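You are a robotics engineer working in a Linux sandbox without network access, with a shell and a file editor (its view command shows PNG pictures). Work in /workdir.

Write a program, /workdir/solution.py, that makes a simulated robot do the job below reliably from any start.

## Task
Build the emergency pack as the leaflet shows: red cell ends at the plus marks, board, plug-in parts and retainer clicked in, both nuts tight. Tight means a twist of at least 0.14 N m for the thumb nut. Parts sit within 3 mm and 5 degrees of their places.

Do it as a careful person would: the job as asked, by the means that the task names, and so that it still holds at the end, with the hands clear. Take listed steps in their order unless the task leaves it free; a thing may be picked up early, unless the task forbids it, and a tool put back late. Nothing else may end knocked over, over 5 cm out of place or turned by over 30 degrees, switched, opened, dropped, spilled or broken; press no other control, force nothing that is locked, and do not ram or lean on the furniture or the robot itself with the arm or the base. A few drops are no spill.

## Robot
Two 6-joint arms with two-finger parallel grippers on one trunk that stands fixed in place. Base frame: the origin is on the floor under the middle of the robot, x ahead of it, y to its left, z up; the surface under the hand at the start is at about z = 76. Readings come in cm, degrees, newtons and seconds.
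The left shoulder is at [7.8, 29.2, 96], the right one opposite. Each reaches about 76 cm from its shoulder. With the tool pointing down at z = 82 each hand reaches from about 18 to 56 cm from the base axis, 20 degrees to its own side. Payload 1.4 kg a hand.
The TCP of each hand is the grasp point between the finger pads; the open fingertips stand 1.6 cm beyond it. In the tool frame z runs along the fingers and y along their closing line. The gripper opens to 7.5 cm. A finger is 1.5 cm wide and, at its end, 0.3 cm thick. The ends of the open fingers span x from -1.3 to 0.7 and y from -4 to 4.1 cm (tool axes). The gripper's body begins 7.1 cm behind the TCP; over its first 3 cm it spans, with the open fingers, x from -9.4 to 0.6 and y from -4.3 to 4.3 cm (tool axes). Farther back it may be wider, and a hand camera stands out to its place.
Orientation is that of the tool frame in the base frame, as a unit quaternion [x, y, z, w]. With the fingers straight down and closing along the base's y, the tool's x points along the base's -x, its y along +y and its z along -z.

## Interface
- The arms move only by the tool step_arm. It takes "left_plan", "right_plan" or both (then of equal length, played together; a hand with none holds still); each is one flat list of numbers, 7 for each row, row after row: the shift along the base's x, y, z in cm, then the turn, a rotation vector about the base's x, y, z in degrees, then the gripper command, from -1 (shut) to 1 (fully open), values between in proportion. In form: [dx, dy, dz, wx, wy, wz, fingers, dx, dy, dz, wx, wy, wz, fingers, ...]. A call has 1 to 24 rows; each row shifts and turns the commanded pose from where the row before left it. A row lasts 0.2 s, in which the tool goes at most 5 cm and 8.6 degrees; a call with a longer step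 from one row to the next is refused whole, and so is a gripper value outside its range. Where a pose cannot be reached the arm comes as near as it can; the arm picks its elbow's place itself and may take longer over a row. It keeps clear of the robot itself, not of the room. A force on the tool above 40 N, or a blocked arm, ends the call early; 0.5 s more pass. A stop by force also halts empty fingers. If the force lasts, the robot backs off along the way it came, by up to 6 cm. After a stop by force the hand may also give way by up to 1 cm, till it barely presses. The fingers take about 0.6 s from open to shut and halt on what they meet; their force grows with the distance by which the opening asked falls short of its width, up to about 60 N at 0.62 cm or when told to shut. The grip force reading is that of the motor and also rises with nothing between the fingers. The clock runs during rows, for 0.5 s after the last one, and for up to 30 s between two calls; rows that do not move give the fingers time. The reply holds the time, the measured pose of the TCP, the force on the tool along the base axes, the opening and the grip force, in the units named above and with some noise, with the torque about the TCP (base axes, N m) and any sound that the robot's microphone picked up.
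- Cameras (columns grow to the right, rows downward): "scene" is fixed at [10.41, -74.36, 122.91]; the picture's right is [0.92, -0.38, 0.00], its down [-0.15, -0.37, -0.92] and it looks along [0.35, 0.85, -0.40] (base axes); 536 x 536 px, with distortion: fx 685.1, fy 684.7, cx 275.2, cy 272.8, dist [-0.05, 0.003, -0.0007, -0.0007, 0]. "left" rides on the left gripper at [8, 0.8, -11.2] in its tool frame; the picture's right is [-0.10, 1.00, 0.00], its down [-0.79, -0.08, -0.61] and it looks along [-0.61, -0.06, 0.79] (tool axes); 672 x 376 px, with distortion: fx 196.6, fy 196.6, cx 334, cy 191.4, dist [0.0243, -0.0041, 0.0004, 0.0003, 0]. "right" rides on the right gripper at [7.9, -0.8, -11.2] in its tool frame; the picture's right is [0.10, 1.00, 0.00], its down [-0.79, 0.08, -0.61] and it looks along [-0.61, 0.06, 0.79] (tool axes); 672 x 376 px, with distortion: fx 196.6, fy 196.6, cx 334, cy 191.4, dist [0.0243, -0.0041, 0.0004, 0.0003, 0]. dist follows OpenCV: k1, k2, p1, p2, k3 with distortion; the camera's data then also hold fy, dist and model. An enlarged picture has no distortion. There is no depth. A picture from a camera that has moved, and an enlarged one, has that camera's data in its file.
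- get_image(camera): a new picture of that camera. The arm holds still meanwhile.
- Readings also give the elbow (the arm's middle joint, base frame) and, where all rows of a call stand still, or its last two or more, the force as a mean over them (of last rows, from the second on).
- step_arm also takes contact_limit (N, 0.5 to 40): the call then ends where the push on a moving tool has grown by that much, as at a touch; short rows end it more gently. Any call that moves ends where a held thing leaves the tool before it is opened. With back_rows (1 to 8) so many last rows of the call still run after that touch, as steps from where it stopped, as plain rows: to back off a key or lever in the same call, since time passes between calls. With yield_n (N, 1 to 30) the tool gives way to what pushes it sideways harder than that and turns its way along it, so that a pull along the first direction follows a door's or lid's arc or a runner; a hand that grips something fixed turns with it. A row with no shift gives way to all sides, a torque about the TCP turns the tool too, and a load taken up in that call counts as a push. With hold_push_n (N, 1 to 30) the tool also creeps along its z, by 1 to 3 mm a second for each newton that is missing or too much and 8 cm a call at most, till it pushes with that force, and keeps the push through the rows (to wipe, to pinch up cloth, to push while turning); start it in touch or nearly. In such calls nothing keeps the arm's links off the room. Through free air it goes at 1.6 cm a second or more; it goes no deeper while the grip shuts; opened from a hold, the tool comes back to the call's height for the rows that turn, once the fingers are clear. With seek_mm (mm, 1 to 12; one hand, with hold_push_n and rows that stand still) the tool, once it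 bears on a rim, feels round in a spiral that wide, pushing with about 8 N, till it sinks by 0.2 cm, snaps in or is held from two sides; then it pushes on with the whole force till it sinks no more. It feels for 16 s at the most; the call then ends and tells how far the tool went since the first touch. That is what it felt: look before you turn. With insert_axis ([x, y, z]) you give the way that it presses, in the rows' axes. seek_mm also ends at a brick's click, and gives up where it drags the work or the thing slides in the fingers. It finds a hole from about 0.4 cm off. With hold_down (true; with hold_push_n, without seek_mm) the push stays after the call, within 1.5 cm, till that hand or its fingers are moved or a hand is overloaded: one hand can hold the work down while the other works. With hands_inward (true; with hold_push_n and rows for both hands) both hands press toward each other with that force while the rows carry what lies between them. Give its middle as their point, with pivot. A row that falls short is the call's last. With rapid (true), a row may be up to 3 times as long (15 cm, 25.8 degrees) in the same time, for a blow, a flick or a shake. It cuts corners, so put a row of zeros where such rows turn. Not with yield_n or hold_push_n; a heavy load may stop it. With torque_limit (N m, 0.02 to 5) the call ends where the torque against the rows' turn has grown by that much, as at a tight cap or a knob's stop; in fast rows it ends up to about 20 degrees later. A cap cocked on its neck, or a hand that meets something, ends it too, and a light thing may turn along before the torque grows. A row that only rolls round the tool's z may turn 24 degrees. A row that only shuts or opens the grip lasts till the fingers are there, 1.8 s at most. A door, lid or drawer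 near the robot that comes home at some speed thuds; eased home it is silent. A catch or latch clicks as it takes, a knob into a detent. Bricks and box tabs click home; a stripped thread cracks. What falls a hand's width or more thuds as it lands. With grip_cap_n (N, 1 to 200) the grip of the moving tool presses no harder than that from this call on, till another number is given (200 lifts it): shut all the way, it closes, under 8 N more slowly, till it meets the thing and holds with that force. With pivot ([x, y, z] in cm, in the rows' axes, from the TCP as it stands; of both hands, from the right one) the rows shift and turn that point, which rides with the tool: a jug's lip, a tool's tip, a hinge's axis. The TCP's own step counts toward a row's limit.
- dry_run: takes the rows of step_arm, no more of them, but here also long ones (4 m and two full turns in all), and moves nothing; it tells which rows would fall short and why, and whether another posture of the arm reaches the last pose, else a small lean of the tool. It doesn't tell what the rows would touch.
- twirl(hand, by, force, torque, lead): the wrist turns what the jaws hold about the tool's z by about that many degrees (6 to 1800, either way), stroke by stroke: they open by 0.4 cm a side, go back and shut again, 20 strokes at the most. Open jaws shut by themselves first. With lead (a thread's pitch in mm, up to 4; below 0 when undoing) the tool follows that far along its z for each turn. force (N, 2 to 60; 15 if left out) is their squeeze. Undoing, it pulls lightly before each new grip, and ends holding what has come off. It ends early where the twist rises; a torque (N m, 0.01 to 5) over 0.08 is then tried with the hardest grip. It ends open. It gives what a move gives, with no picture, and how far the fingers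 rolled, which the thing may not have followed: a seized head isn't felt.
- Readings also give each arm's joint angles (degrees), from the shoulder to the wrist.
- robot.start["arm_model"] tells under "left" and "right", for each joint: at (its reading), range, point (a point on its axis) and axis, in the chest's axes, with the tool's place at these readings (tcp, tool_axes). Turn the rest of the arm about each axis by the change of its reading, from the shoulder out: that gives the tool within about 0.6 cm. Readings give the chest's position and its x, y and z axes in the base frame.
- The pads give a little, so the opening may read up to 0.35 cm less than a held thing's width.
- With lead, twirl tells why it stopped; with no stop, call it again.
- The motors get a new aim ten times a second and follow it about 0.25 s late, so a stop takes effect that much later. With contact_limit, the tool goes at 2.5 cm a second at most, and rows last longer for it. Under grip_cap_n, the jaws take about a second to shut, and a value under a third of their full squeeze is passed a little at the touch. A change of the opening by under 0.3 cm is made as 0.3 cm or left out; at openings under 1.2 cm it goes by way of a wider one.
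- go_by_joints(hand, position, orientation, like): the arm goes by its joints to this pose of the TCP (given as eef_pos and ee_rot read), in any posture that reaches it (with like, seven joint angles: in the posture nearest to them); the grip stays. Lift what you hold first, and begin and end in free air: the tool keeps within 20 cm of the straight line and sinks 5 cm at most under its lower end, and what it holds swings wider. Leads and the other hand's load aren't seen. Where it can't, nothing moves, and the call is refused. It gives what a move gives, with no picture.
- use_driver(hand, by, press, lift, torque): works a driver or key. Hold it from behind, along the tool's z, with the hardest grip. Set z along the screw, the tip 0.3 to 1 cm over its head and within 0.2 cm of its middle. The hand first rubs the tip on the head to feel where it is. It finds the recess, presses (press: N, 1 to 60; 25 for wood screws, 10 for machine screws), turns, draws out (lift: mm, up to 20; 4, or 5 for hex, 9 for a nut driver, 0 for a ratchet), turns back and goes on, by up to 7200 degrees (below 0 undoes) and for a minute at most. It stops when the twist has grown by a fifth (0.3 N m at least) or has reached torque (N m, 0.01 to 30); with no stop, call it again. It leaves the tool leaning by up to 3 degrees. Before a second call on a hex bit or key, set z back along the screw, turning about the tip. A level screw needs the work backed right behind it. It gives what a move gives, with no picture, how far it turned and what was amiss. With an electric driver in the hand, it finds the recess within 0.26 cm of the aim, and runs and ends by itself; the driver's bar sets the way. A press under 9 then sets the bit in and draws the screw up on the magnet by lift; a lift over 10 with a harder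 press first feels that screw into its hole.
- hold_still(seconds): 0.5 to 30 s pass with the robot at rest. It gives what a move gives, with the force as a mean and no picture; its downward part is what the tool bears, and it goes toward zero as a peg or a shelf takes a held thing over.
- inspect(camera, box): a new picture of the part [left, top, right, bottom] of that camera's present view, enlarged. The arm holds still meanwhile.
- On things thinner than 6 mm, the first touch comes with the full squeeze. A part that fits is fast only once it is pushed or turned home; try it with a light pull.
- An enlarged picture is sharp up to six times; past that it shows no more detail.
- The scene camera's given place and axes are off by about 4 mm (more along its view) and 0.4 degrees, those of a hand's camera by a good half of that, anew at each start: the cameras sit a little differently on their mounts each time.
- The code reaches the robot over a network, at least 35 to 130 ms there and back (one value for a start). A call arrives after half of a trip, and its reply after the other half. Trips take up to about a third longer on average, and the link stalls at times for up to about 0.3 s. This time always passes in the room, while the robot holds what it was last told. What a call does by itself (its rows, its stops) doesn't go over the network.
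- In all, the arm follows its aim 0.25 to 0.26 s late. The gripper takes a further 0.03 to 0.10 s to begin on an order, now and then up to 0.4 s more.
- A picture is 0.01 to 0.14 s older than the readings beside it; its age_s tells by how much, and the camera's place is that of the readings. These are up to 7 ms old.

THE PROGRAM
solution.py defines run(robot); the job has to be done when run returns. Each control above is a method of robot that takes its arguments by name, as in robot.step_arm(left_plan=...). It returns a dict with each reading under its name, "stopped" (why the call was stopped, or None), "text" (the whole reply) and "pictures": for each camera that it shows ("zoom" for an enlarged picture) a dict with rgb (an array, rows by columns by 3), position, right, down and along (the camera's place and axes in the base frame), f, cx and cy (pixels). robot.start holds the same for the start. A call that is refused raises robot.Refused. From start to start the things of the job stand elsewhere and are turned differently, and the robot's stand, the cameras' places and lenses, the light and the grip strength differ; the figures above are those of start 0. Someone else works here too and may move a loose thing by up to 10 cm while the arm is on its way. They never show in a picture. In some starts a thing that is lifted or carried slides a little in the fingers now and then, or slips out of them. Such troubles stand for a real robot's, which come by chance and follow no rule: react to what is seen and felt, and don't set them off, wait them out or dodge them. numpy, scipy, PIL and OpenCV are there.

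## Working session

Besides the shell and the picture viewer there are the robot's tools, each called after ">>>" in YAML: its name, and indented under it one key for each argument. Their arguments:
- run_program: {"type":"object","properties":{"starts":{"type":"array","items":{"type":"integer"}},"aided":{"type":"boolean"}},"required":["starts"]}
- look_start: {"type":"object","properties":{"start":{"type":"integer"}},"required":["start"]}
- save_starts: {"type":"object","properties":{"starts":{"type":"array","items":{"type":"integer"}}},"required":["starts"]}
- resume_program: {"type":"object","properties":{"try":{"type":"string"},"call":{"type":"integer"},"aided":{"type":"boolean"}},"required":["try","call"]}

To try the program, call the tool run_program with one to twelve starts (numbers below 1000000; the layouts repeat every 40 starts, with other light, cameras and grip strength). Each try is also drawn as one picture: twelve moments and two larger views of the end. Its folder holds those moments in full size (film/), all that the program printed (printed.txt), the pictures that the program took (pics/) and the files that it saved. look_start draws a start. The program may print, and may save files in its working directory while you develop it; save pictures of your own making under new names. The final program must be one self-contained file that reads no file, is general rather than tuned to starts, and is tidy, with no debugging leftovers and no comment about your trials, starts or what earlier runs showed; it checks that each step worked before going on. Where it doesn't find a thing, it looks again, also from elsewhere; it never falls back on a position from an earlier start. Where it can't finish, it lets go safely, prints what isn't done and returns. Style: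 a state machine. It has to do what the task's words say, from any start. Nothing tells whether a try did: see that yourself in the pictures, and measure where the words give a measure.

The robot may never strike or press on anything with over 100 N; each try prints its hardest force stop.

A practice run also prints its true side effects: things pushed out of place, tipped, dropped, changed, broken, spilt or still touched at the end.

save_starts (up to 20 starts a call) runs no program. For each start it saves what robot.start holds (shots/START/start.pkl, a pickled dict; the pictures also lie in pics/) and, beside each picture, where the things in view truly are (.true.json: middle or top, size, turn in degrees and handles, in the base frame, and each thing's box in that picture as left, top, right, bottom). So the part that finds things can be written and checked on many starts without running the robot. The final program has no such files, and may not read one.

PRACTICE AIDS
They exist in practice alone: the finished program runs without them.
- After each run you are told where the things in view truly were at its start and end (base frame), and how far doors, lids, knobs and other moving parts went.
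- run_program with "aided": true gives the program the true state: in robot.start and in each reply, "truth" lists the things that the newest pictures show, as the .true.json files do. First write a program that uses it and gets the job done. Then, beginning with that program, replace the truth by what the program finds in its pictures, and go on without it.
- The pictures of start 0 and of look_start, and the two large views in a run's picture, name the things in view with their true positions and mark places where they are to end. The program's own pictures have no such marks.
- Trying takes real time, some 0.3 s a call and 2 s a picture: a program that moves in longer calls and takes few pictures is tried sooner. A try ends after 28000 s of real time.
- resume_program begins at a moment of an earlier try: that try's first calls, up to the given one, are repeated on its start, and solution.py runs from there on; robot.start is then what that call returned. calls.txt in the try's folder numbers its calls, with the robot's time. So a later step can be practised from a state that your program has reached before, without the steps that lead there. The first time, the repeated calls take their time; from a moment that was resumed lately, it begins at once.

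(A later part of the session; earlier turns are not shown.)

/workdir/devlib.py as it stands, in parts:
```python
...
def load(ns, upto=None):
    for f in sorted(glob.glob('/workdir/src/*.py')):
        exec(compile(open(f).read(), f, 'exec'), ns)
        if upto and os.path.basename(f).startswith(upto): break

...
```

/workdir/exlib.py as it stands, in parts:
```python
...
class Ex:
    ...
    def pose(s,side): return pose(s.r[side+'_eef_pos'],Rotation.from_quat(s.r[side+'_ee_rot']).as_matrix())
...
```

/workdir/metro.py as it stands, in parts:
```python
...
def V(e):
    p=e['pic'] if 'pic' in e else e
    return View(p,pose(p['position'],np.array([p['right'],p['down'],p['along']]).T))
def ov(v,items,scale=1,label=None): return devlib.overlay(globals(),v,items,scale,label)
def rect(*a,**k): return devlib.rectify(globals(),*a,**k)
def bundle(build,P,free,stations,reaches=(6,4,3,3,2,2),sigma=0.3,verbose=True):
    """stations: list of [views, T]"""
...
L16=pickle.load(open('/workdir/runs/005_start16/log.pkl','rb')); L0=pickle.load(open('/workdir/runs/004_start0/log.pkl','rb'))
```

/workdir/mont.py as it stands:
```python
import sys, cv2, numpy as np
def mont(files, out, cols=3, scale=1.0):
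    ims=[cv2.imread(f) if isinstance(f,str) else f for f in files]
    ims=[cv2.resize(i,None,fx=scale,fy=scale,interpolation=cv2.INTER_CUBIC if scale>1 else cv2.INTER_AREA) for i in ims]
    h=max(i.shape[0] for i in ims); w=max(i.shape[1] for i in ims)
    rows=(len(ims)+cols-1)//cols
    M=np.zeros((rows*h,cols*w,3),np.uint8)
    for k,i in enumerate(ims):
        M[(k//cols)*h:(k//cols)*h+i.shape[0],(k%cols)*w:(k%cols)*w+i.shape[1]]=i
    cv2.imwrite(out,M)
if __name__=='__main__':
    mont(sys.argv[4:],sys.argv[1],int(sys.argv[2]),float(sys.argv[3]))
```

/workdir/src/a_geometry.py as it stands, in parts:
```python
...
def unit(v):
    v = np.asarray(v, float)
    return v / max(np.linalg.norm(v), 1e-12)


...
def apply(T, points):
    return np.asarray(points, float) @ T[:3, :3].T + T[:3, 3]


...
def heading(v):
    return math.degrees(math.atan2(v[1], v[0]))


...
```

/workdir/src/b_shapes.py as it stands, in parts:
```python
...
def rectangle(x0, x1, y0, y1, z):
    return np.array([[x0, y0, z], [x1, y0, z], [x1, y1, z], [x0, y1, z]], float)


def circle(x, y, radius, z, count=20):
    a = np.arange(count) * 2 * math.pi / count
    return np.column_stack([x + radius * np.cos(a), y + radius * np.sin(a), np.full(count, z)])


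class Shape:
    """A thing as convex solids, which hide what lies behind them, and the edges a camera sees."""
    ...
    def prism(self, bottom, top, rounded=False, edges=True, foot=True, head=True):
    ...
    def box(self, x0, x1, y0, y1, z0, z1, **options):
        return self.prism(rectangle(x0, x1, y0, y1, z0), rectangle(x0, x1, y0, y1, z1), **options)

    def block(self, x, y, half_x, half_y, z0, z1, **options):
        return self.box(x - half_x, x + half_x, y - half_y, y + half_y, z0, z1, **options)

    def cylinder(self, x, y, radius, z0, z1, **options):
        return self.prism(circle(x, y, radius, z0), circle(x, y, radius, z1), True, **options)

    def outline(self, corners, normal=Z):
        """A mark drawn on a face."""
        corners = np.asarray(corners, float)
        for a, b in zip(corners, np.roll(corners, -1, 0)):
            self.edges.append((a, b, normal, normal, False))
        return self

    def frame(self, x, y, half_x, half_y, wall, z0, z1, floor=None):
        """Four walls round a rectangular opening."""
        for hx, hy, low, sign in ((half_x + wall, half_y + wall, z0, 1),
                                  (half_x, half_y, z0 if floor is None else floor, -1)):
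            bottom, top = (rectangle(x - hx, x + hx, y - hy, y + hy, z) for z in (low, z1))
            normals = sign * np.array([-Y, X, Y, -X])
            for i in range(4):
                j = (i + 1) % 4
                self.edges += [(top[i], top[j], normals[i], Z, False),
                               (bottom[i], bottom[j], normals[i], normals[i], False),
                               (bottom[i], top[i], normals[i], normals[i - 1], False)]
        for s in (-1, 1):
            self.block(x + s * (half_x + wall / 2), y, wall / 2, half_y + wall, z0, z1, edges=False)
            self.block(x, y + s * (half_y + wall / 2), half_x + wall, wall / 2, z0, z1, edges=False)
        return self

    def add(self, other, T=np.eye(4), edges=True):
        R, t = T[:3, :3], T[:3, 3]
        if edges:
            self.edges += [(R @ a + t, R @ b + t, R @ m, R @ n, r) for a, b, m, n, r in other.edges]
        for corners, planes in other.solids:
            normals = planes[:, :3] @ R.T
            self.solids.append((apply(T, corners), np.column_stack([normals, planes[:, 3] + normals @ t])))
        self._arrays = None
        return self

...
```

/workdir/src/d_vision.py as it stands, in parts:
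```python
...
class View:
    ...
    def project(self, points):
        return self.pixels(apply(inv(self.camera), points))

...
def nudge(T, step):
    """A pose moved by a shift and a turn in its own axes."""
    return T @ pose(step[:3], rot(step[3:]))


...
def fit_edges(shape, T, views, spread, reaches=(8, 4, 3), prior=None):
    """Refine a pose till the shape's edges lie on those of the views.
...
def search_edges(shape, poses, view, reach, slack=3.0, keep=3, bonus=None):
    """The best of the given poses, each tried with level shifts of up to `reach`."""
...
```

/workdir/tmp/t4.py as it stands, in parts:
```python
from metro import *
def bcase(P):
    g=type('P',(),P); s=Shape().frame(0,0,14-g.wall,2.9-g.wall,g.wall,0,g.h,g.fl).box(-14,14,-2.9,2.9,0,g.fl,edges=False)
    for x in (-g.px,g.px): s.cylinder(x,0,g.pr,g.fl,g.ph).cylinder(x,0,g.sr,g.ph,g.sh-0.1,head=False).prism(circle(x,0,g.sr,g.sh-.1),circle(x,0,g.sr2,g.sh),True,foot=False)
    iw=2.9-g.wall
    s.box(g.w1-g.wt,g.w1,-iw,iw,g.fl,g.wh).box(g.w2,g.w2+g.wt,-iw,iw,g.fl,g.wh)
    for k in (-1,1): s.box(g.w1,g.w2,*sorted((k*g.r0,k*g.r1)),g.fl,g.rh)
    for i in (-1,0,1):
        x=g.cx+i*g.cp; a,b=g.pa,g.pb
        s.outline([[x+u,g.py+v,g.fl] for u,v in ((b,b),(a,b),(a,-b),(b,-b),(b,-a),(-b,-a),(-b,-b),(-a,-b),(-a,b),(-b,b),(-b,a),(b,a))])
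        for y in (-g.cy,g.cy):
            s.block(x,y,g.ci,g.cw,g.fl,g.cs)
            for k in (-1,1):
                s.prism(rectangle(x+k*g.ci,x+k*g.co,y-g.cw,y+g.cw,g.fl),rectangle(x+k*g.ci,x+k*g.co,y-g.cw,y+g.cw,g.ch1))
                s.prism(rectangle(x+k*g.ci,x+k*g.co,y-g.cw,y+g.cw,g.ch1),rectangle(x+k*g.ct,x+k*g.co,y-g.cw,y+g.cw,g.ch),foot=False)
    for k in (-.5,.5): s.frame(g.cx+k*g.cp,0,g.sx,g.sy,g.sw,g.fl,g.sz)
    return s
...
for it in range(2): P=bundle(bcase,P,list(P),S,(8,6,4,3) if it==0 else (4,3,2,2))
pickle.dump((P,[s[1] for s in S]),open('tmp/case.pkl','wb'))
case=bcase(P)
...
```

View /workdir/tmp/a.png

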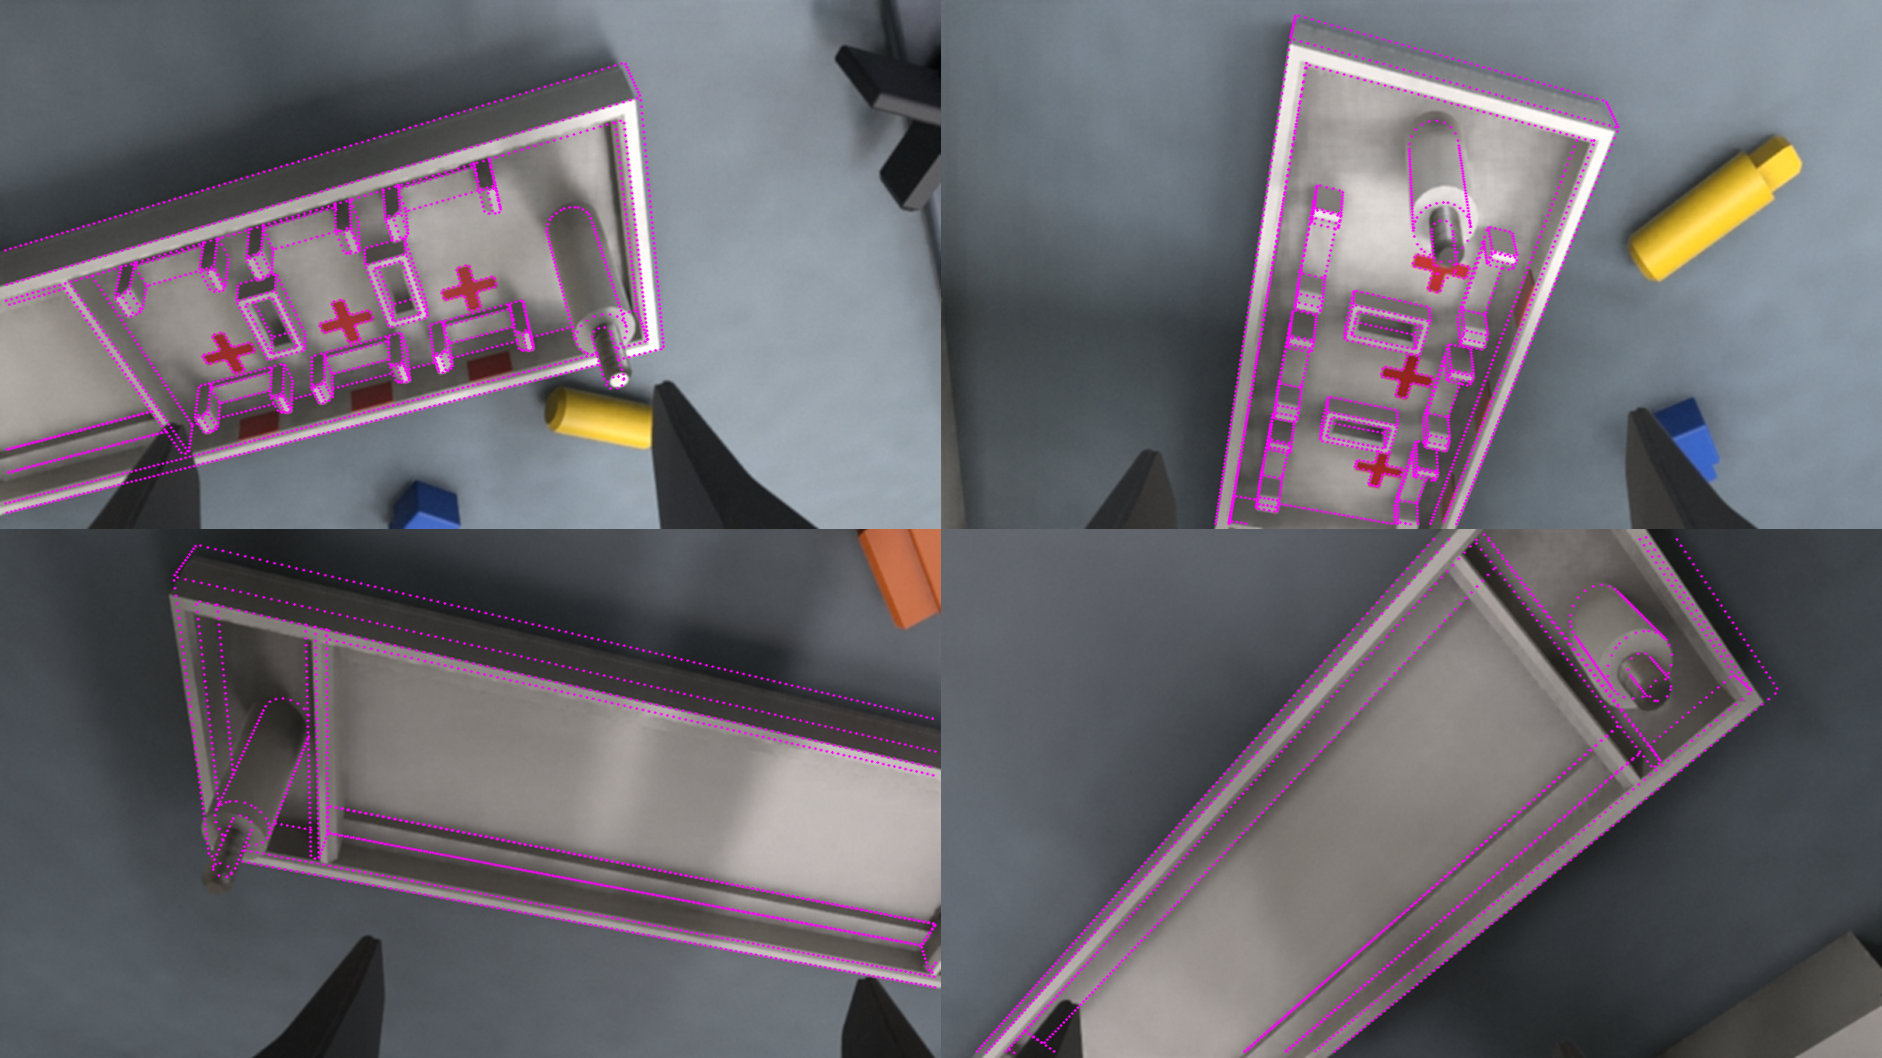

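View /workdir/tmp/b.png

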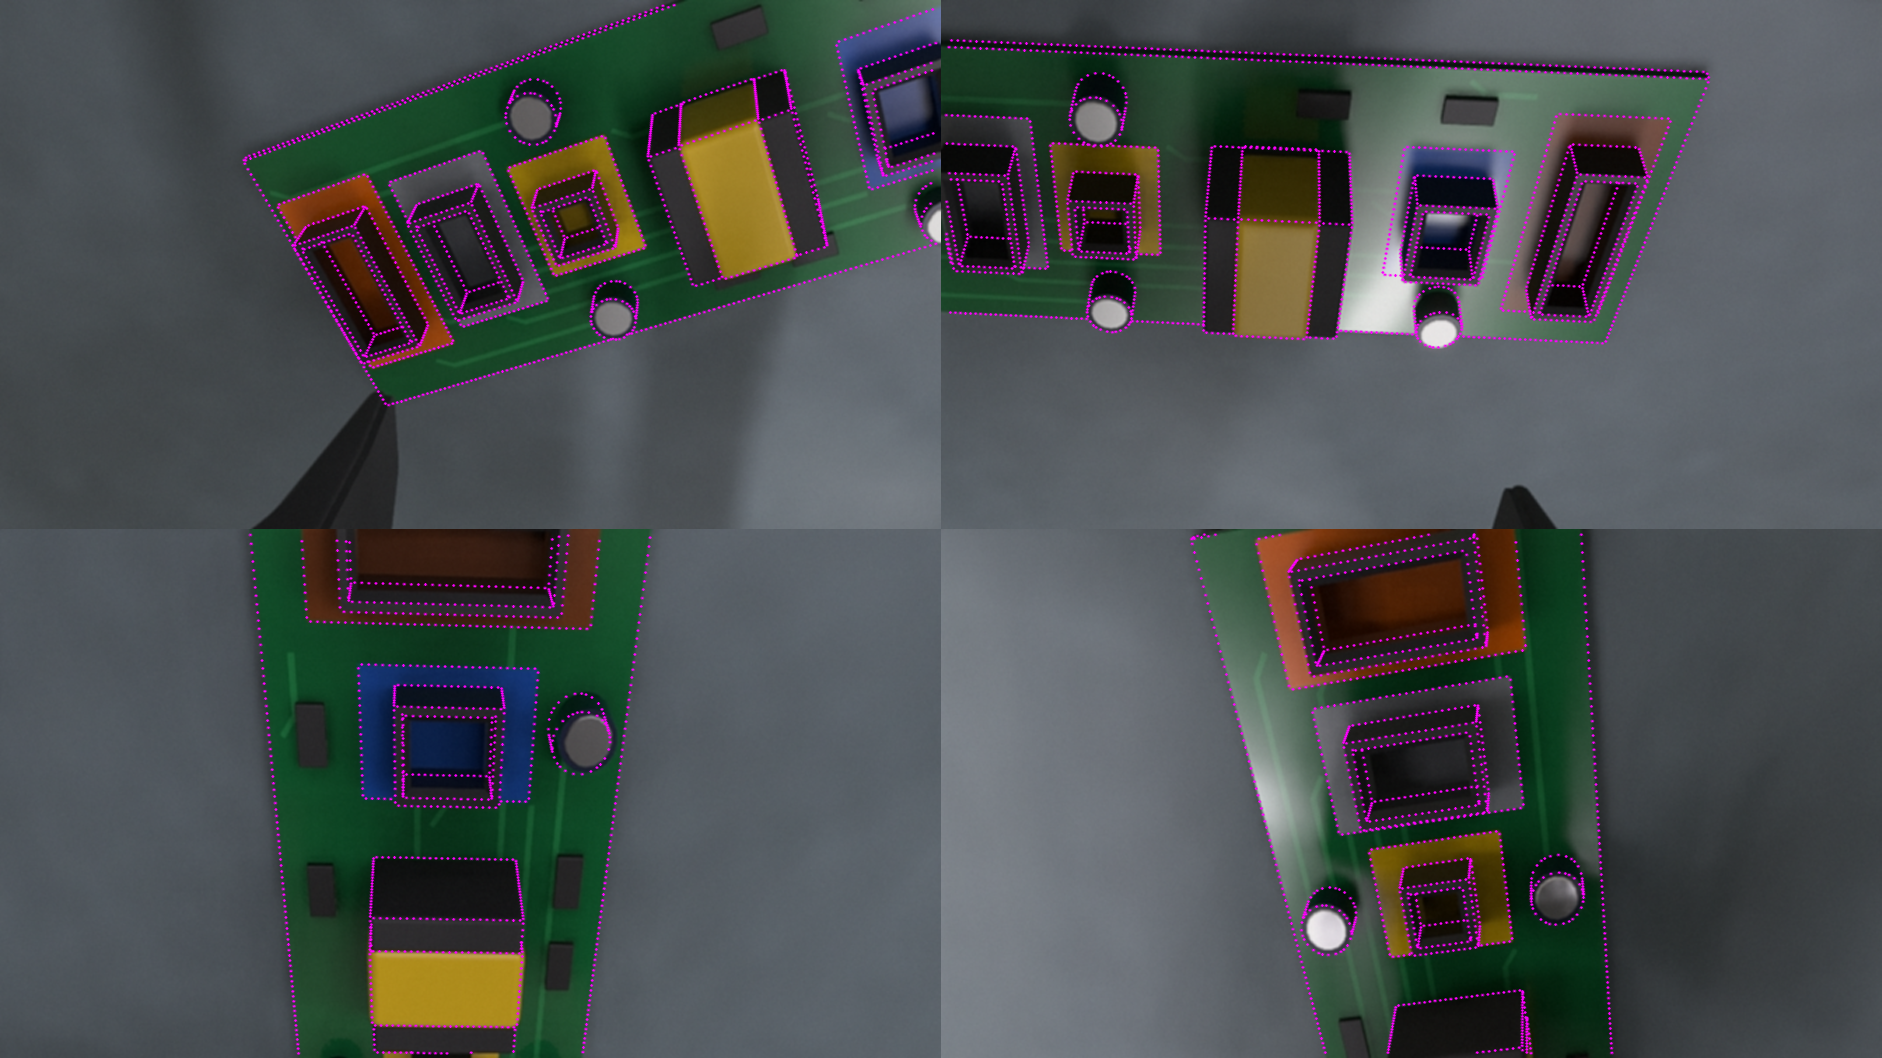

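```bash
cd /workdir; cat > tmp/t5.py <<'EOF'
from metro import *
src=open('tmp/t4.py').read(); exec(src[src.index('def bcase'):src.index("P=dict(")])
P=dict(wall=.2,h=1.3,fl=.2,px=12.5,pr=.5,ph=3.7,sr=.22,sr2=.15,sh=5,w1=-2.6,w2=11.6,wt=.17,wh=1.2,r0=1.8,r1=2.5,rh=.45,cx=-7.4,cp=2.8,pa=.6,pb=.14,py=.8,cy=1.75,cw=.25,ci=.75,co=1.05,ct=.9,cs=.4,ch1=1.2,ch=1.35,sx=.3,sy=.7,sw=.13,sz=.8)
case=bcase(P); S=[]; rng=np.random.default_rng(0)
def init(vs,T0,T=None):
    if T is None:
        c=search_edges(case,[T0@pose(rotation=rz(a)) for a in range(-6,7)],vs[0],3,3)
        T=fit_edges(case,c[0][1],vs[:1],[2,2,2,6,6,6],(8,6,4,3)).pose
    best=fit_edges(case,T,vs,[2,2,2,6,6,6],(8,6,4,3))
    for k in range(8):
        f=fit_edges(case,nudge(best.pose,rng.normal(size=6)*[.15,.15,.3,2,.5,.3]),vs,[2,2,2,6,6,6],(6,4,3))
        if f.support>best.support: best=f
    print(round(best.support,2),end=' '); return [vs,best.pose,T0]
for i in (0,3,6,9,33,36,39,42): S.append(init([V(L16[i+k]) for k in range(3)],pose([35,-3,76],rz(-90))))
for i in (0,2,4,6): S.append(init([V(L0[i+k]) for k in range(2)],pose([39.2,5.8,76],rz(-90))))
for it in range(2):
    S2=[s[:2] for s in S]; P=bundle(bcase,P,list(P),S2,(4,3,2,2)); case=bcase(P)
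    S=[init(s[0],s[2],t[1]) for s,t in zip(S,S2)]
pickle.dump((P,[s[1] for s in S]),open('tmp/case.pkl','wb'))
for s in S: print(*gap(s[2],s[1]))
mont([ov(S[i][0][j],[(case,S[i][1])],1.4) for i,j in ((4,1),(1,2),(5,1),(7,1))],'tmp/a.png',2)
EOF
./py tmp/t5.py
```

```text
0.64 0.56 0.57 0.37 0.56 0.61 0.57 0.48 0.42 0.42 0.65 0.57 wall=0.216 h=1.299 fl=0.216 px=12.551 pr=0.483 ph=3.696(±0.03) sr=0.203 sr2=0.165(±0.02) sh=5.166(±0.03) w1=-2.655 w2=11.567 wt=0.204 wh=1.089(±0.01) r0=1.806 r1=2.524 rh=0.341 cx=-7.488 cp=2.798 pa=0.590 pb=0.140 py=0.820 cy=1.746 cw=0.254 ci=0.754 co=1.060 ct=0.907 cs=0.393 ch1=1.108 ch=1.300 sx=0.309 sy=0.707 sw=0.119 sz=0.801 | support 0.56
0.67 0.68 0.65 0.52 0.64 0.67 0.59 0.52 0.43 0.49 0.65 0.62 wall=0.217 h=1.299 fl=0.212 px=12.574 pr=0.446 ph=3.564(±0.02) sr=0.215 sr2=0.151(±0.02) sh=5.124(±0.04) w1=-2.694 w2=11.519 wt=0.257 wh=1.181 r0=1.862 r1=2.565 rh=0.219 cx=-7.498 cp=2.796 pa=0.589 pb=0.140 py=0.820 cy=1.745 cw=0.254 ci=0.751 co=1.059 ct=0.907 cs=0.394 ch1=1.090 ch=1.294 sx=0.308 sy=0.707 sw=0.119 sz=0.796 | support 0.59
0.69 0.7 0.66 0.52 0.66 0.67 0.6 0.52 0.43 0.49 0.68 0.62 [-0.1  -1.47  0.75] [-2.81 -1.43  0.54]
[-0.15 -1.53  1.11] [-3.08 -0.89  0.35]
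[-0.17 -1.34  1.04] [-3.12 -0.57  0.41]
[-0.31 -1.37  1.  ] [-3.37 -0.32  0.39]
[-0.66  0.11  0.4 ] [-0.2   4.99  1.53]
[-0.6  -0.27  0.05] [-0.79  2.36  2.01]
[-0.4  -0.18 -0.28] [ 1.56 -0.2   1.94]
[-0.43 -0.63  0.19] [-0.17  3.02  1.84]
[-0.2   0.05  0.25] [-0.87  2.88  3.08]
[-0.32  0.68  0.1 ] [-0.64  3.71  3.05]
[-0.37  0.95 -0.5 ] [0.07 3.1  3.22]
[0.27 0.03 0.19] [-1.1   2.71  3.09]
```

View /workdir/tmp/a.png

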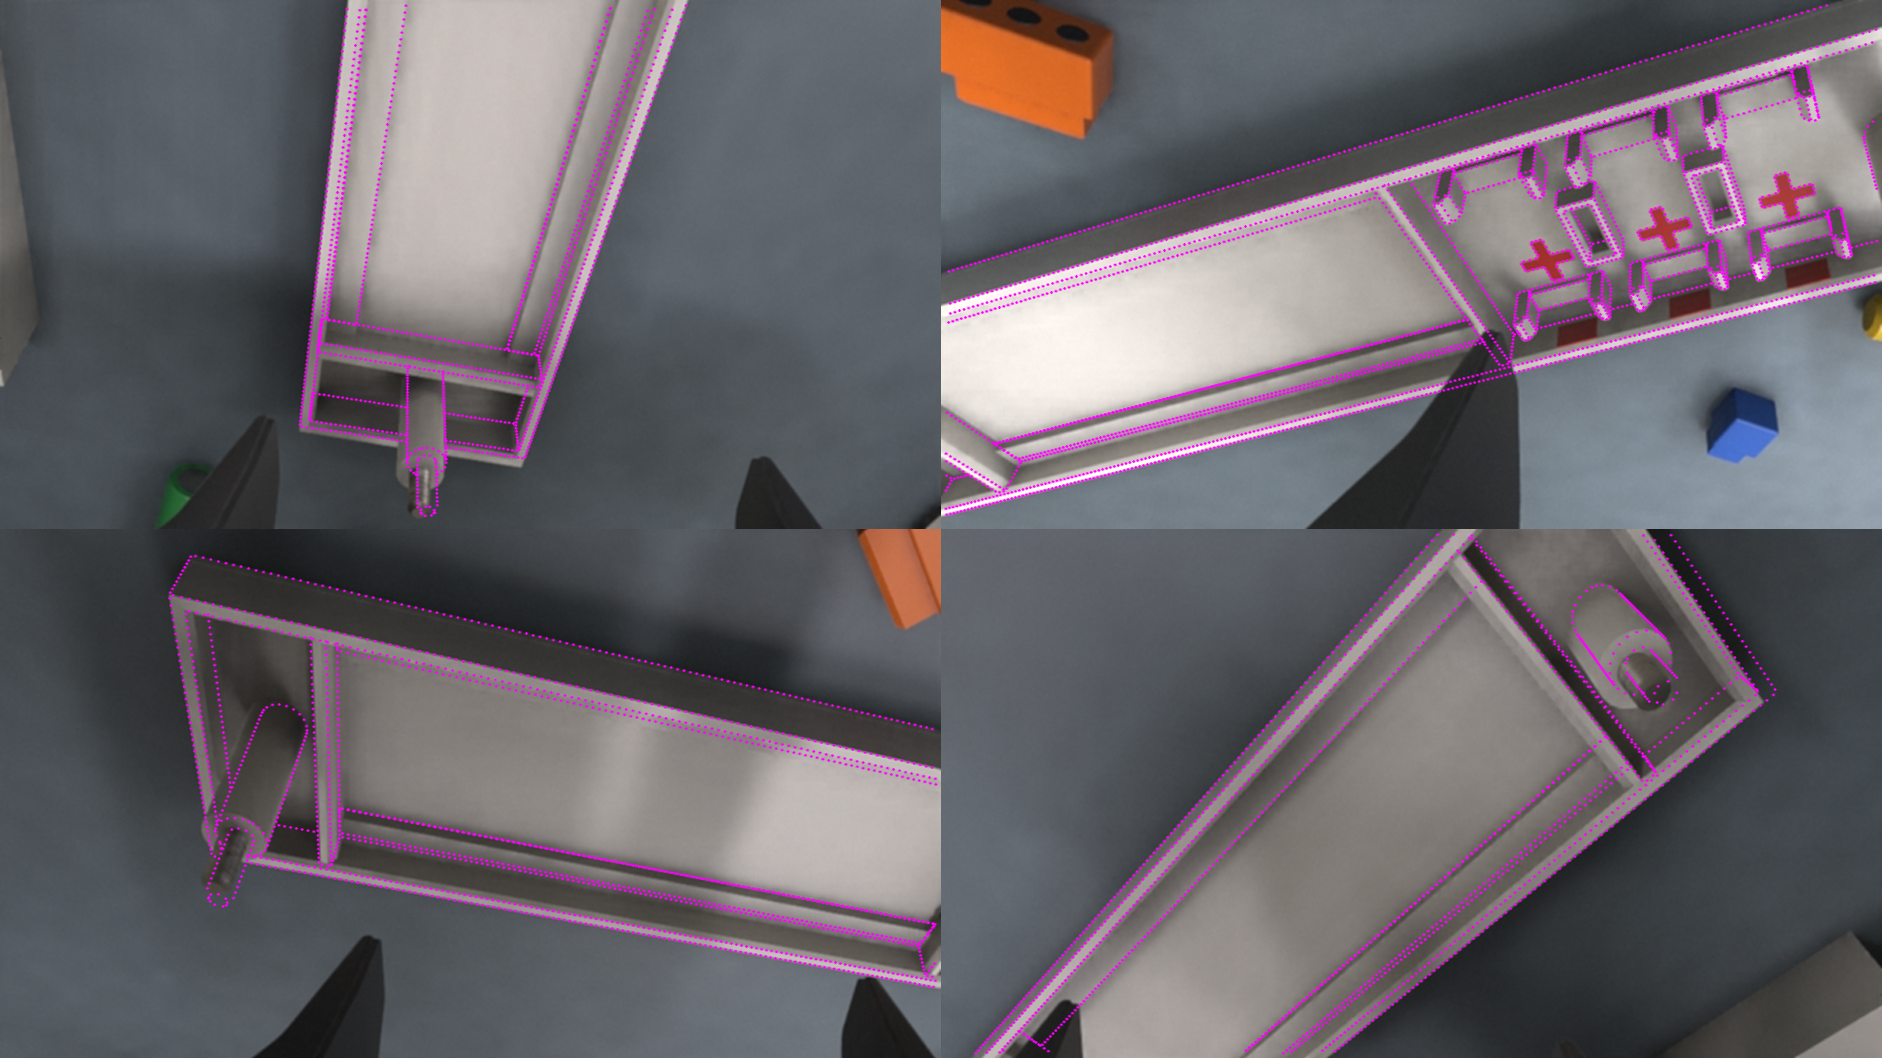

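```bash
cd /workdir; cat > tmp/t6.py <<'EOF'
from metro import *
import json
P,Ts=pickle.load(open('tmp/case.pkl','rb'))
def SV(i):
    p=json.load(open(f'runs/001_start0/pics/{i:03d}_zoom.json')); p['rgb']=cv2.imread(f'runs/001_start0/pics/{i:03d}_zoom.png')[:,:,::-1].copy(); return V(p)
outer=Shape().box(-14,14,-2.9,2.9,0,1.3)
for i in (-1,0,1):
    x=-7.5+i*2.8; a,b=.6,.14
sv=[SV(8),SV(9)]
T0=pose([39.2,5.8,76],rz(-90))
c=search_edges(outer,[T0@pose(rotation=rz(a)) for a in (-.5,0,.5)],sv[1],2,4)
def bo(P): return Shape().box(-14,14,-2.9,2.9,0,P['h'])
f=fit_edges(outer,c[0][1],sv,[2,2,2,.5,.5,1],(12,8,6,4,3)); print(f.support,*gap(T0,f.pose))
S=[[sv,f.pose]]; Q=bundle(bo,dict(h=1.3),['h'],S); T=S[0][1]
# side elevation through the middle plane y=0
A=T@pose(rotation=rx(90))
ims=[rect(sv[1],A,0,(9,15),(0,5.6),100),rect(sv[1],A,0,(-15,-9),(0,5.6),100),rect(sv[1],T,Q['h'],(8.6,14.6),(-3.1,3.1),90)]
vs=[V(L16[33+k]) for k in range(3)]; o2=bo(Q)
f=fit_edges(o2,nudge(Ts[4],np.array([0.1,0,0,0,0,0])),vs,[2,2,2,6,6,6],(6,4,3)); print(f.support,inv(f.pose)@vs[0].camera[:,3])
ims.append(rect(vs[1],f.pose,Q['h'],(8.6,14.6),(-3.1,3.1),90))
vs=[V(L16[0+k]) for k in range(3)]
f=fit_edges(o2,Ts[0],vs,[2,2,2,6,6,6],(6,4,3)); print(f.support,inv(f.pose)@vs[0].camera[:,3])
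ims.append(rect(vs[1],f.pose,Q['h'],(-6,0),(-3.1,3.1),90)); ims.append(rect(vs[1],f.pose,Q['h'],(-14.5,-8.5),(-3.1,3.1),90))
mont(ims,'tmp/a.png',3)
EOF
./py tmp/t6.py
```

```text
0.955576310445563 [-0.53 -0.05 -0.25] [-0.1   0.19  0.53]
h=1.298(±0.01) | support 0.95
0.942378924753029 [-1.51 -2.9  19.06  1.  ]
0.9532704446666194 [-6.69 -2.9  20.7   1.  ]
```

View /workdir/tmp/a.png

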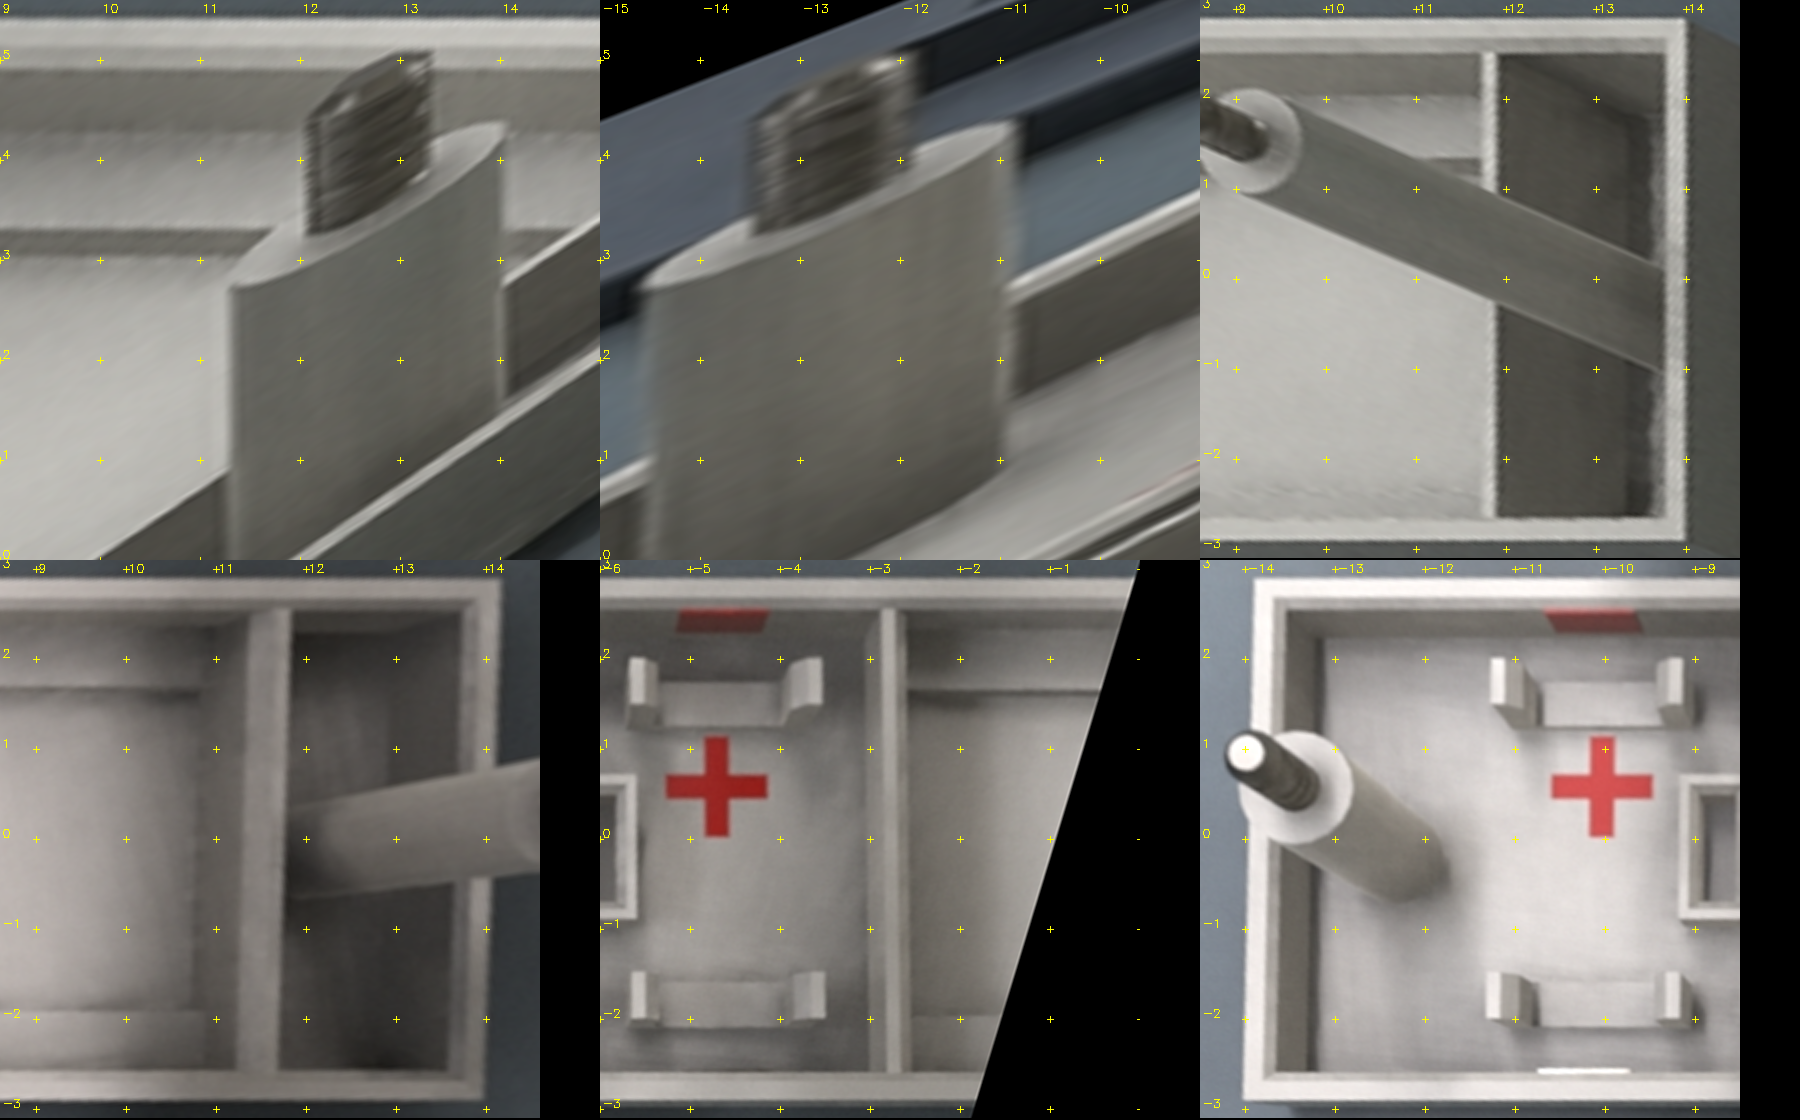

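```bash
cd /workdir; python3 - <<'EOF'
s=open('src/b_shapes.py').read()
a=s.index("    def frame("); b=s.index("    def add(")
s=s[:a]+'''    def frame(self, x, y, half_x, half_y, wall, z0, z1, floor, bevel=0.1, drop=0.15):
        """Four walls round an opening whose mouth has these half sizes and narrows by a bevel."""
        def ring(grow, z):
            return rectangle(x - half_x - grow, x + half_x + grow, y - half_y - grow, y + half_y + grow, z)

        foot, rim, mouth = ring(wall, z0), ring(wall, z1), ring(0, z1)
        throat, base = ring(-bevel, z1 - drop), ring(-bevel, floor)
        outward = np.array([-Y, X, Y, -X])
        for i, n in enumerate(outward):
            j, slope = (i + 1) % 4, unit(bevel * Z - drop * n)
            self.edges += [(foot[i], foot[j], n, n, False), (rim[i], rim[j], n, Z, False),
                           (foot[i], rim[i], n, outward[i - 1], False),
                           (mouth[i], mouth[j], slope, Z, False), (throat[i], throat[j], slope, -n, False),
                           (base[i], base[j], -n, -n, False)]
            section = [[foot[k], rim[k], mouth[k], throat[k], [*base[k][:2], z0]] for k in (i, j)]
            along = unit(rim[j] - rim[i])
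            section = [p + np.outer((rim[k] - p) @ along, along) for k, p in zip((i, j), np.array(section))]
            self.prism(*section, edges=False)
        return self

'''+s[b:]
open('src/b_shapes.py','w').write(s)
EOF
cat > tmp/t5.py <<'EOF'
from metro import *
import json
def bcase(P):
    g=type('P',(),P); s=Shape().frame(0,0,14-g.wall,2.9-g.wall,g.wall,0,g.h,g.fl,g.bv,g.dr).box(-14,14,-2.9,2.9,0,g.fl,edges=False)
    for x in (-g.px,g.px): s.cylinder(x,0,g.pr,g.fl,g.ph).cylinder(x,0,g.sr,g.ph,g.sh-0.15,head=False).prism(circle(x,0,g.sr,g.sh-.15),circle(x,0,g.sr2,g.sh),True,foot=False)
    iw=2.9-g.wall-g.bv
    for k in (-1,1):
        sec=[(g.bh,g.fl),(g.bh+g.wt,g.fl),(g.bh+g.wt,g.wh),(g.bh+g.wb,g.wh),(g.bh,g.wh-g.wd)]
        s.prism(*[[[g.bx+k*u,y,z] for u,z in sec] for y in (-iw,iw)])
        s.box(g.bx-g.bh,g.bx+g.bh,*sorted((k*g.r0,k*iw)),g.fl,g.rh)
    for i in (-1,0,1):
        x=g.cx+i*g.cp; a,b=g.pa,g.pb
        s.outline([[x+u,g.py+v,g.fl] for u,v in ((b,b),(a,b),(a,-b),(b,-b),(b,-a),(-b,-a),(-b,-b),(-a,-b),(-a,b),(-b,b),(-b,a),(b,a))])
        s.outline([[x+u,iw-.02,z] for u,z in ((-g.mw,g.m0),(g.mw,g.m0),(g.mw,g.m1),(-g.mw,g.m1))],-Y)
        for y in (-g.cy,g.cy):
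            s.block(x,y,g.ci,g.cw,g.fl,g.cs)
            for k in (-1,1):
                sec=[(g.ci,g.fl),(g.co,g.fl),(g.co,g.ch),(g.ct,g.ch),(g.ci,g.ch1)]
                s.prism(*[[[x+k*u,v,z] for u,z in sec] for v in (y-g.cw,y+g.cw)])
    for k in (-.5,.5): s.frame(g.cx+k*g.cp,0,g.sx,g.sy,g.sw,g.fl,g.sz,g.fl,g.sb,g.sd)
    return s
P=dict(wall=.2,h=1.3,fl=.2,bv=.15,dr=.2,px=12.7,pr=.5,ph=3.6,sr=.24,sr2=.15,sh=5,bx=4.45,bh=7.05,wt=.3,wb=.15,wd=.2,wh=1.2,r0=1.85,rh=.4,cx=-7.5,cp=2.8,pa=.6,pb=.14,py=.82,cy=1.75,cw=.25,ci=.75,co=1.05,ct=.9,cs=.4,ch1=1.1,ch=1.3,sx=.31,sy=.71,sw=.12,sz=.8,sb=.1,sd=.15,mw=.5,m0=.4,m1=1.05)
_,Ts=pickle.load(open('tmp/case.pkl','rb'))
case=bcase(P); S=[]; rng=np.random.default_rng(0)
def init(vs,T0,T):
    best=fit_edges(case,T,vs,[2,2,2,6,6,6],(8,6,4,3))
    for k in range(8):
        f=fit_edges(case,nudge(best.pose,rng.normal(size=6)*[.15,.15,.3,2,.5,.3]),vs,[2,2,2,6,6,6],(6,4,3))
        if f.support>best.support: best=f
    print(round(best.support,2),end=' '); return [vs,best.pose,T0]
for i in (0,3,6,9,33,36,39,42): S.append(init([V(L16[i+k]) for k in range(3)],pose([35,-3,76],rz(-90)),Ts[len(S)]))
for i in (0,2,4,6): S.append(init([V(L0[i+k]) for k in range(2)],pose([39.2,5.8,76],rz(-90)),Ts[len(S)]))
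def SV(i):
    p=json.load(open(f'runs/001_start0/pics/{i:03d}_zoom.json')); p['rgb']=cv2.imread(f'runs/001_start0/pics/{i:03d}_zoom.png')[:,:,::-1].copy(); return V(p)
T0=pose([39.2,5.8,76],rz(-90)); S.append(init([SV(8),SV(9)],T0,pose(T0[:3,3]+[-.53,-.05,-.25],rot([-.1,.19,.53])@rz(-90))))
for it in range(2):
    S2=[s[:2] for s in S]; P=bundle(bcase,P,list(P),S2,(4,3,2,2)); case=bcase(P)
    S=[init(s[0],s[2],t[1]) for s,t in zip(S,S2)]
pickle.dump((P,[s[1] for s in S]),open('tmp/case2.pkl','wb'))
for s in S: print(*gap(s[2],s[1]))
mont([ov(S[i][0][j],[(case,S[i][1])],1.3) for i,j in ((4,1),(5,1))],'tmp/a.png',2)
EOF
./py tmp/t5.py
```

```text
0.67 0.67 0.67 0.53 0.67 0.64 0.61 0.47 0.47 0.5 0.62 0.59 0.74 wall=0.216 h=1.298 fl=0.191 bv=0.095 dr=0.113 px=12.692 pr=0.553 ph=3.574(±0.01) sr=0.247 sr2=0.146 sh=4.876(±0.02) bx=4.389 bh=7.041 wt=0.311 wb=0.155 wd=0.206 wh=1.186 r0=1.890 rh=0.483 cx=-7.505 cp=2.795 pa=0.591 pb=0.141 py=0.825 cy=1.746 cw=0.254 ci=0.751 co=1.059 ct=0.906 cs=0.391 ch1=1.080 ch=1.292 sx=0.308 sy=0.706 sw=0.119 sz=0.794 sb=0.093 sd=0.113 mw=0.503 m0=0.453(±0.01) m1=1.205(±0.01) | support 0.67
0.74 0.76 0.74 0.57 0.77 0.76 0.7 0.56 0.67 0.63 0.69 0.67 0.84 wall=0.215 h=1.299 fl=0.193 bv=0.095 dr=0.113 px=12.691 pr=0.555 ph=3.580 sr=0.248 sr2=0.150 sh=4.875(±0.02) bx=4.388 bh=7.040 wt=0.311 wb=0.157 wd=0.206 wh=1.185 r0=1.891 rh=0.485 cx=-7.506 cp=2.794 pa=0.591 pb=0.142 py=0.825 cy=1.746 cw=0.254 ci=0.750 co=1.058 ct=0.907 cs=0.393 ch1=1.080 ch=1.293 sx=0.310 sy=0.709 sw=0.116 sz=0.794 sb=0.095 sd=0.113 mw=0.503 m0=0.448(±0.01) m1=1.213(±0.01) | support 0.7
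0.74 0.76 0.74 0.57 0.77 0.76 0.7 0.57 0.68 0.7 0.69 0.66 0.85 [-0.11 -1.48  0.78] [-2.91 -0.97  0.49]
[-0.16 -1.54  1.12] [-3.05 -0.74  0.36]
[-0.15 -1.35  1.05] [-3.29 -0.77  0.47]
[-0.3  -1.37  1.01] [-3.39 -0.38  0.4 ]
[-0.62 -0.21  0.32] [-0.14  3.3   1.56]
[-0.6  -0.27  0.04] [-0.75  2.38  2.04]
[-0.46 -0.43  0.2 ] [-0.28  2.31  1.88]
[-0.43 -0.4   0.19] [-0.24  2.78  1.85]
[0.02 0.06 0.24] [-0.71  2.98  3.11]
[-0.29  0.4   0.03] [-0.36  3.26  3.09]
[-0.39  0.94 -0.5 ] [0.13 3.38 3.13]
[0.27 0.02 0.18] [-1.02  2.8   3.09]
[-0.57 -0.16 -0.18] [-0.18  0.34  0.48]
```

View /workdir/tmp/a.png

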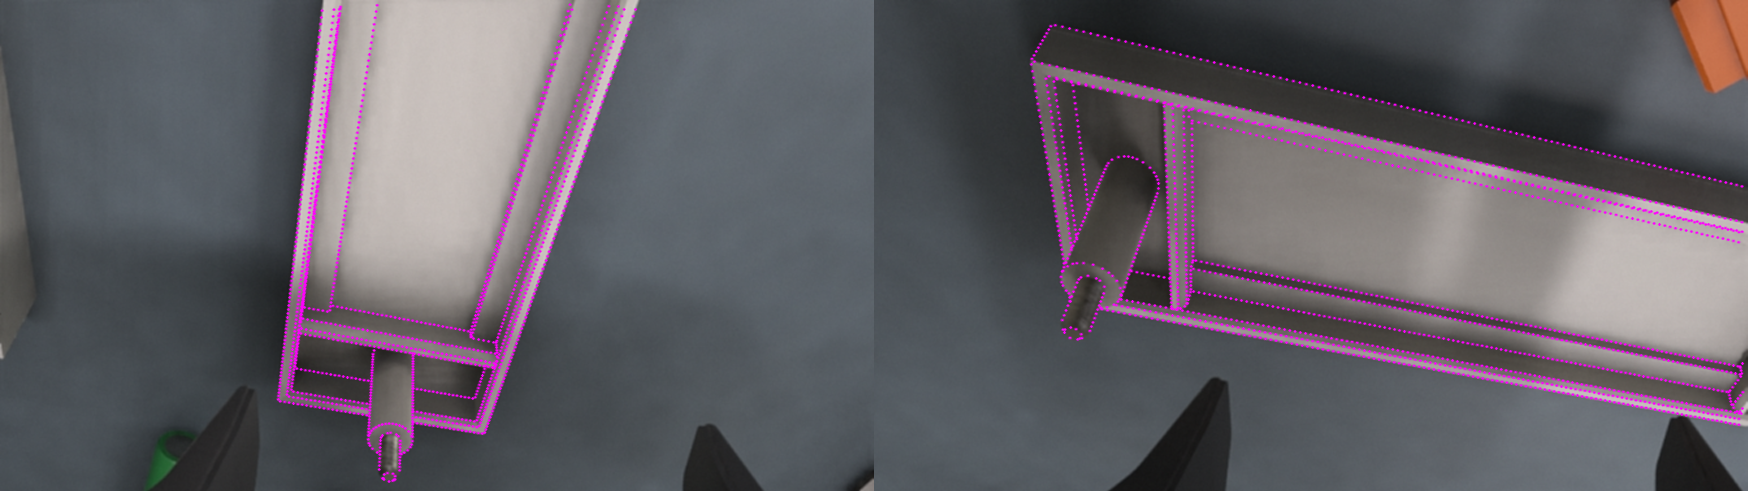

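```bash
cd /workdir; cat > tmp/t7.py <<'EOF'
from metro import *
def plug(s,g,x=0):
    s.prism(rectangle(x-g.px+g.c,x+g.px-g.c,-g.py+g.c,g.py-g.c,0),rectangle(x-g.px,x+g.px,-g.py,g.py,g.cz)); s.block(x,0,g.px,g.py,g.cz,g.pl,foot=False); return s
def bplug(P):
    g=type('P',(),P); return plug(Shape(),g).block(0,0,g.bx,g.by,g.pl,g.h)
def bbut(P):
    g=type('P',(),P); return plug(Shape(),g).cylinder(0,0,g.bx,g.pl,g.h-g.hz).prism(circle(0,0,g.bx,g.h-g.hz),circle(0,0,g.hr,g.h),True,foot=False)
def bret(P):
    g=type('P',(),P); s=plug(plug(Shape(),g,-g.sp),g,g.sp); return s.block(0,0,3.6,g.by,g.pl,g.z1).block(0,0,g.hx,g.hy,g.z1,g.h)
base=dict(c=.08,cz=.15,pl=.75,h=2.0)
items=[(bplug,dict(base,px=.4,py=.5,bx=.6,by=.7),[L16[i] for i in (12,13,14)],[42.9,4.2,76.6],'y',('by','h')),
(bplug,dict(base,px=.3,py=1.15,bx=.5,by=1.35),[L0[i] for i in (9,13,17)],[46.2,42.2,77.1],'y',('by',)),
(bplug,dict(base,px=.35,py=.7,bx=.55,by=.9),[L16[i] for i in (18,19,20)],[40.4,31.6,77.15],'y',('by','h')),
(bplug,dict(base,px=.35,py=.95,bx=.55,by=1.15),[L16[i] for i in (57,58)],[28.7,-4.9,76.55],'y',('by','h')),
(bbut,dict(base,px=.3,py=.3,bx=.55,h=3.4,hz=.15,hr=.4),[L16[i] for i in (21,22,23)],[40.7,9.8,76.55],'y',('h',)),
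(bret,dict(base,px=.19,py=.6,by=.9,sp=1.4,pl=1.65,z1=1.95,hx=1.8,hy=.5,h=2.9),[L16[i] for i in (24,25,26)],[34.9,17.6,77.5],'x',())]
ims=[]
for b,P,es,c,ax,fixed in items:
    sh=b(P); S=[]
    for e in es:
        v=V(e); lie=ry(90) if ax=='y' else rx(90)
        poses=[pose(c,rz(a)@lie)@pose([0,0,-P['h']/2]) for a in range(0,360,5)]
        fs=[fit_edges(sh,T,[v],[1,1,1,4,4,4],(10,6,4,3)) for _,T in search_edges(sh,poses,v,2.8,6,6)]
        f=max(fs,key=lambda f:f.support); S.append([[v],f.pose]); print(round(f.support,2),round(heading(f.pose[:3,2])),end=' | ')
    P=bundle(b,P,[k for k in P if k not in fixed],S,(5,4,3,3)); sh=b(P)
    for s in S:
        im=ov(s[0][0],[(sh,s[1])],1); u,w=s[0][0].project(apply(s[1],[0,0,P['h']/2])).astype(int); u=np.clip(u,150,520); w=np.clip(w,130,245); ims.append(im[w-130:w+130,u-150:u+150])
mont(ims,'tmp/a.png',6)
EOF
./py tmp/t7.py
```

```text
0.7 134 | 0.69 134 | 0.69 134 | c=0.059(±0.01) cz=0.109 pl=0.733 px=0.431(±0.01) py=0.514 bx=0.598(±0.01) | support 0.73
0.68 141 | 0.69 140 | 0.72 140 | c=0.087(±0.02) cz=0.119 pl=0.741 h=2.002 px=0.333(±0.02) py=1.149 bx=0.480(±0.02) | support 0.76
0.69 162 | 0.65 161 | 0.61 161 | c=0.057(±0.02) cz=0.107 pl=0.723 px=0.369(±0.01) py=0.710 bx=0.523(±0.01) | support 0.7
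0.72 138 | 0.67 139 | c=0.078 cz=0.118 pl=0.726 px=0.351(±0.01) py=0.974 bx=0.563(±0.01) | support 0.78
0.76 -123 | 0.77 -123 | 0.83 -123 | c=0.080(±0.01) cz=0.128 pl=0.703 px=0.304(±0.01) py=0.305 bx=0.554 hz=0.149 hr=0.397 | support 0.85
0.76 150 | 0.77 150 | 0.71 150 | c=0.094(±0.03) cz=0.116(±0.02) pl=1.701(±0.02) h=2.913(±0.02) px=0.196 py=0.575(±0.01) by=1.031(±0.03) sp=1.411 z1=1.961(±0.02) hx=1.775 hy=0.532(±0.02) | support 0.8
```

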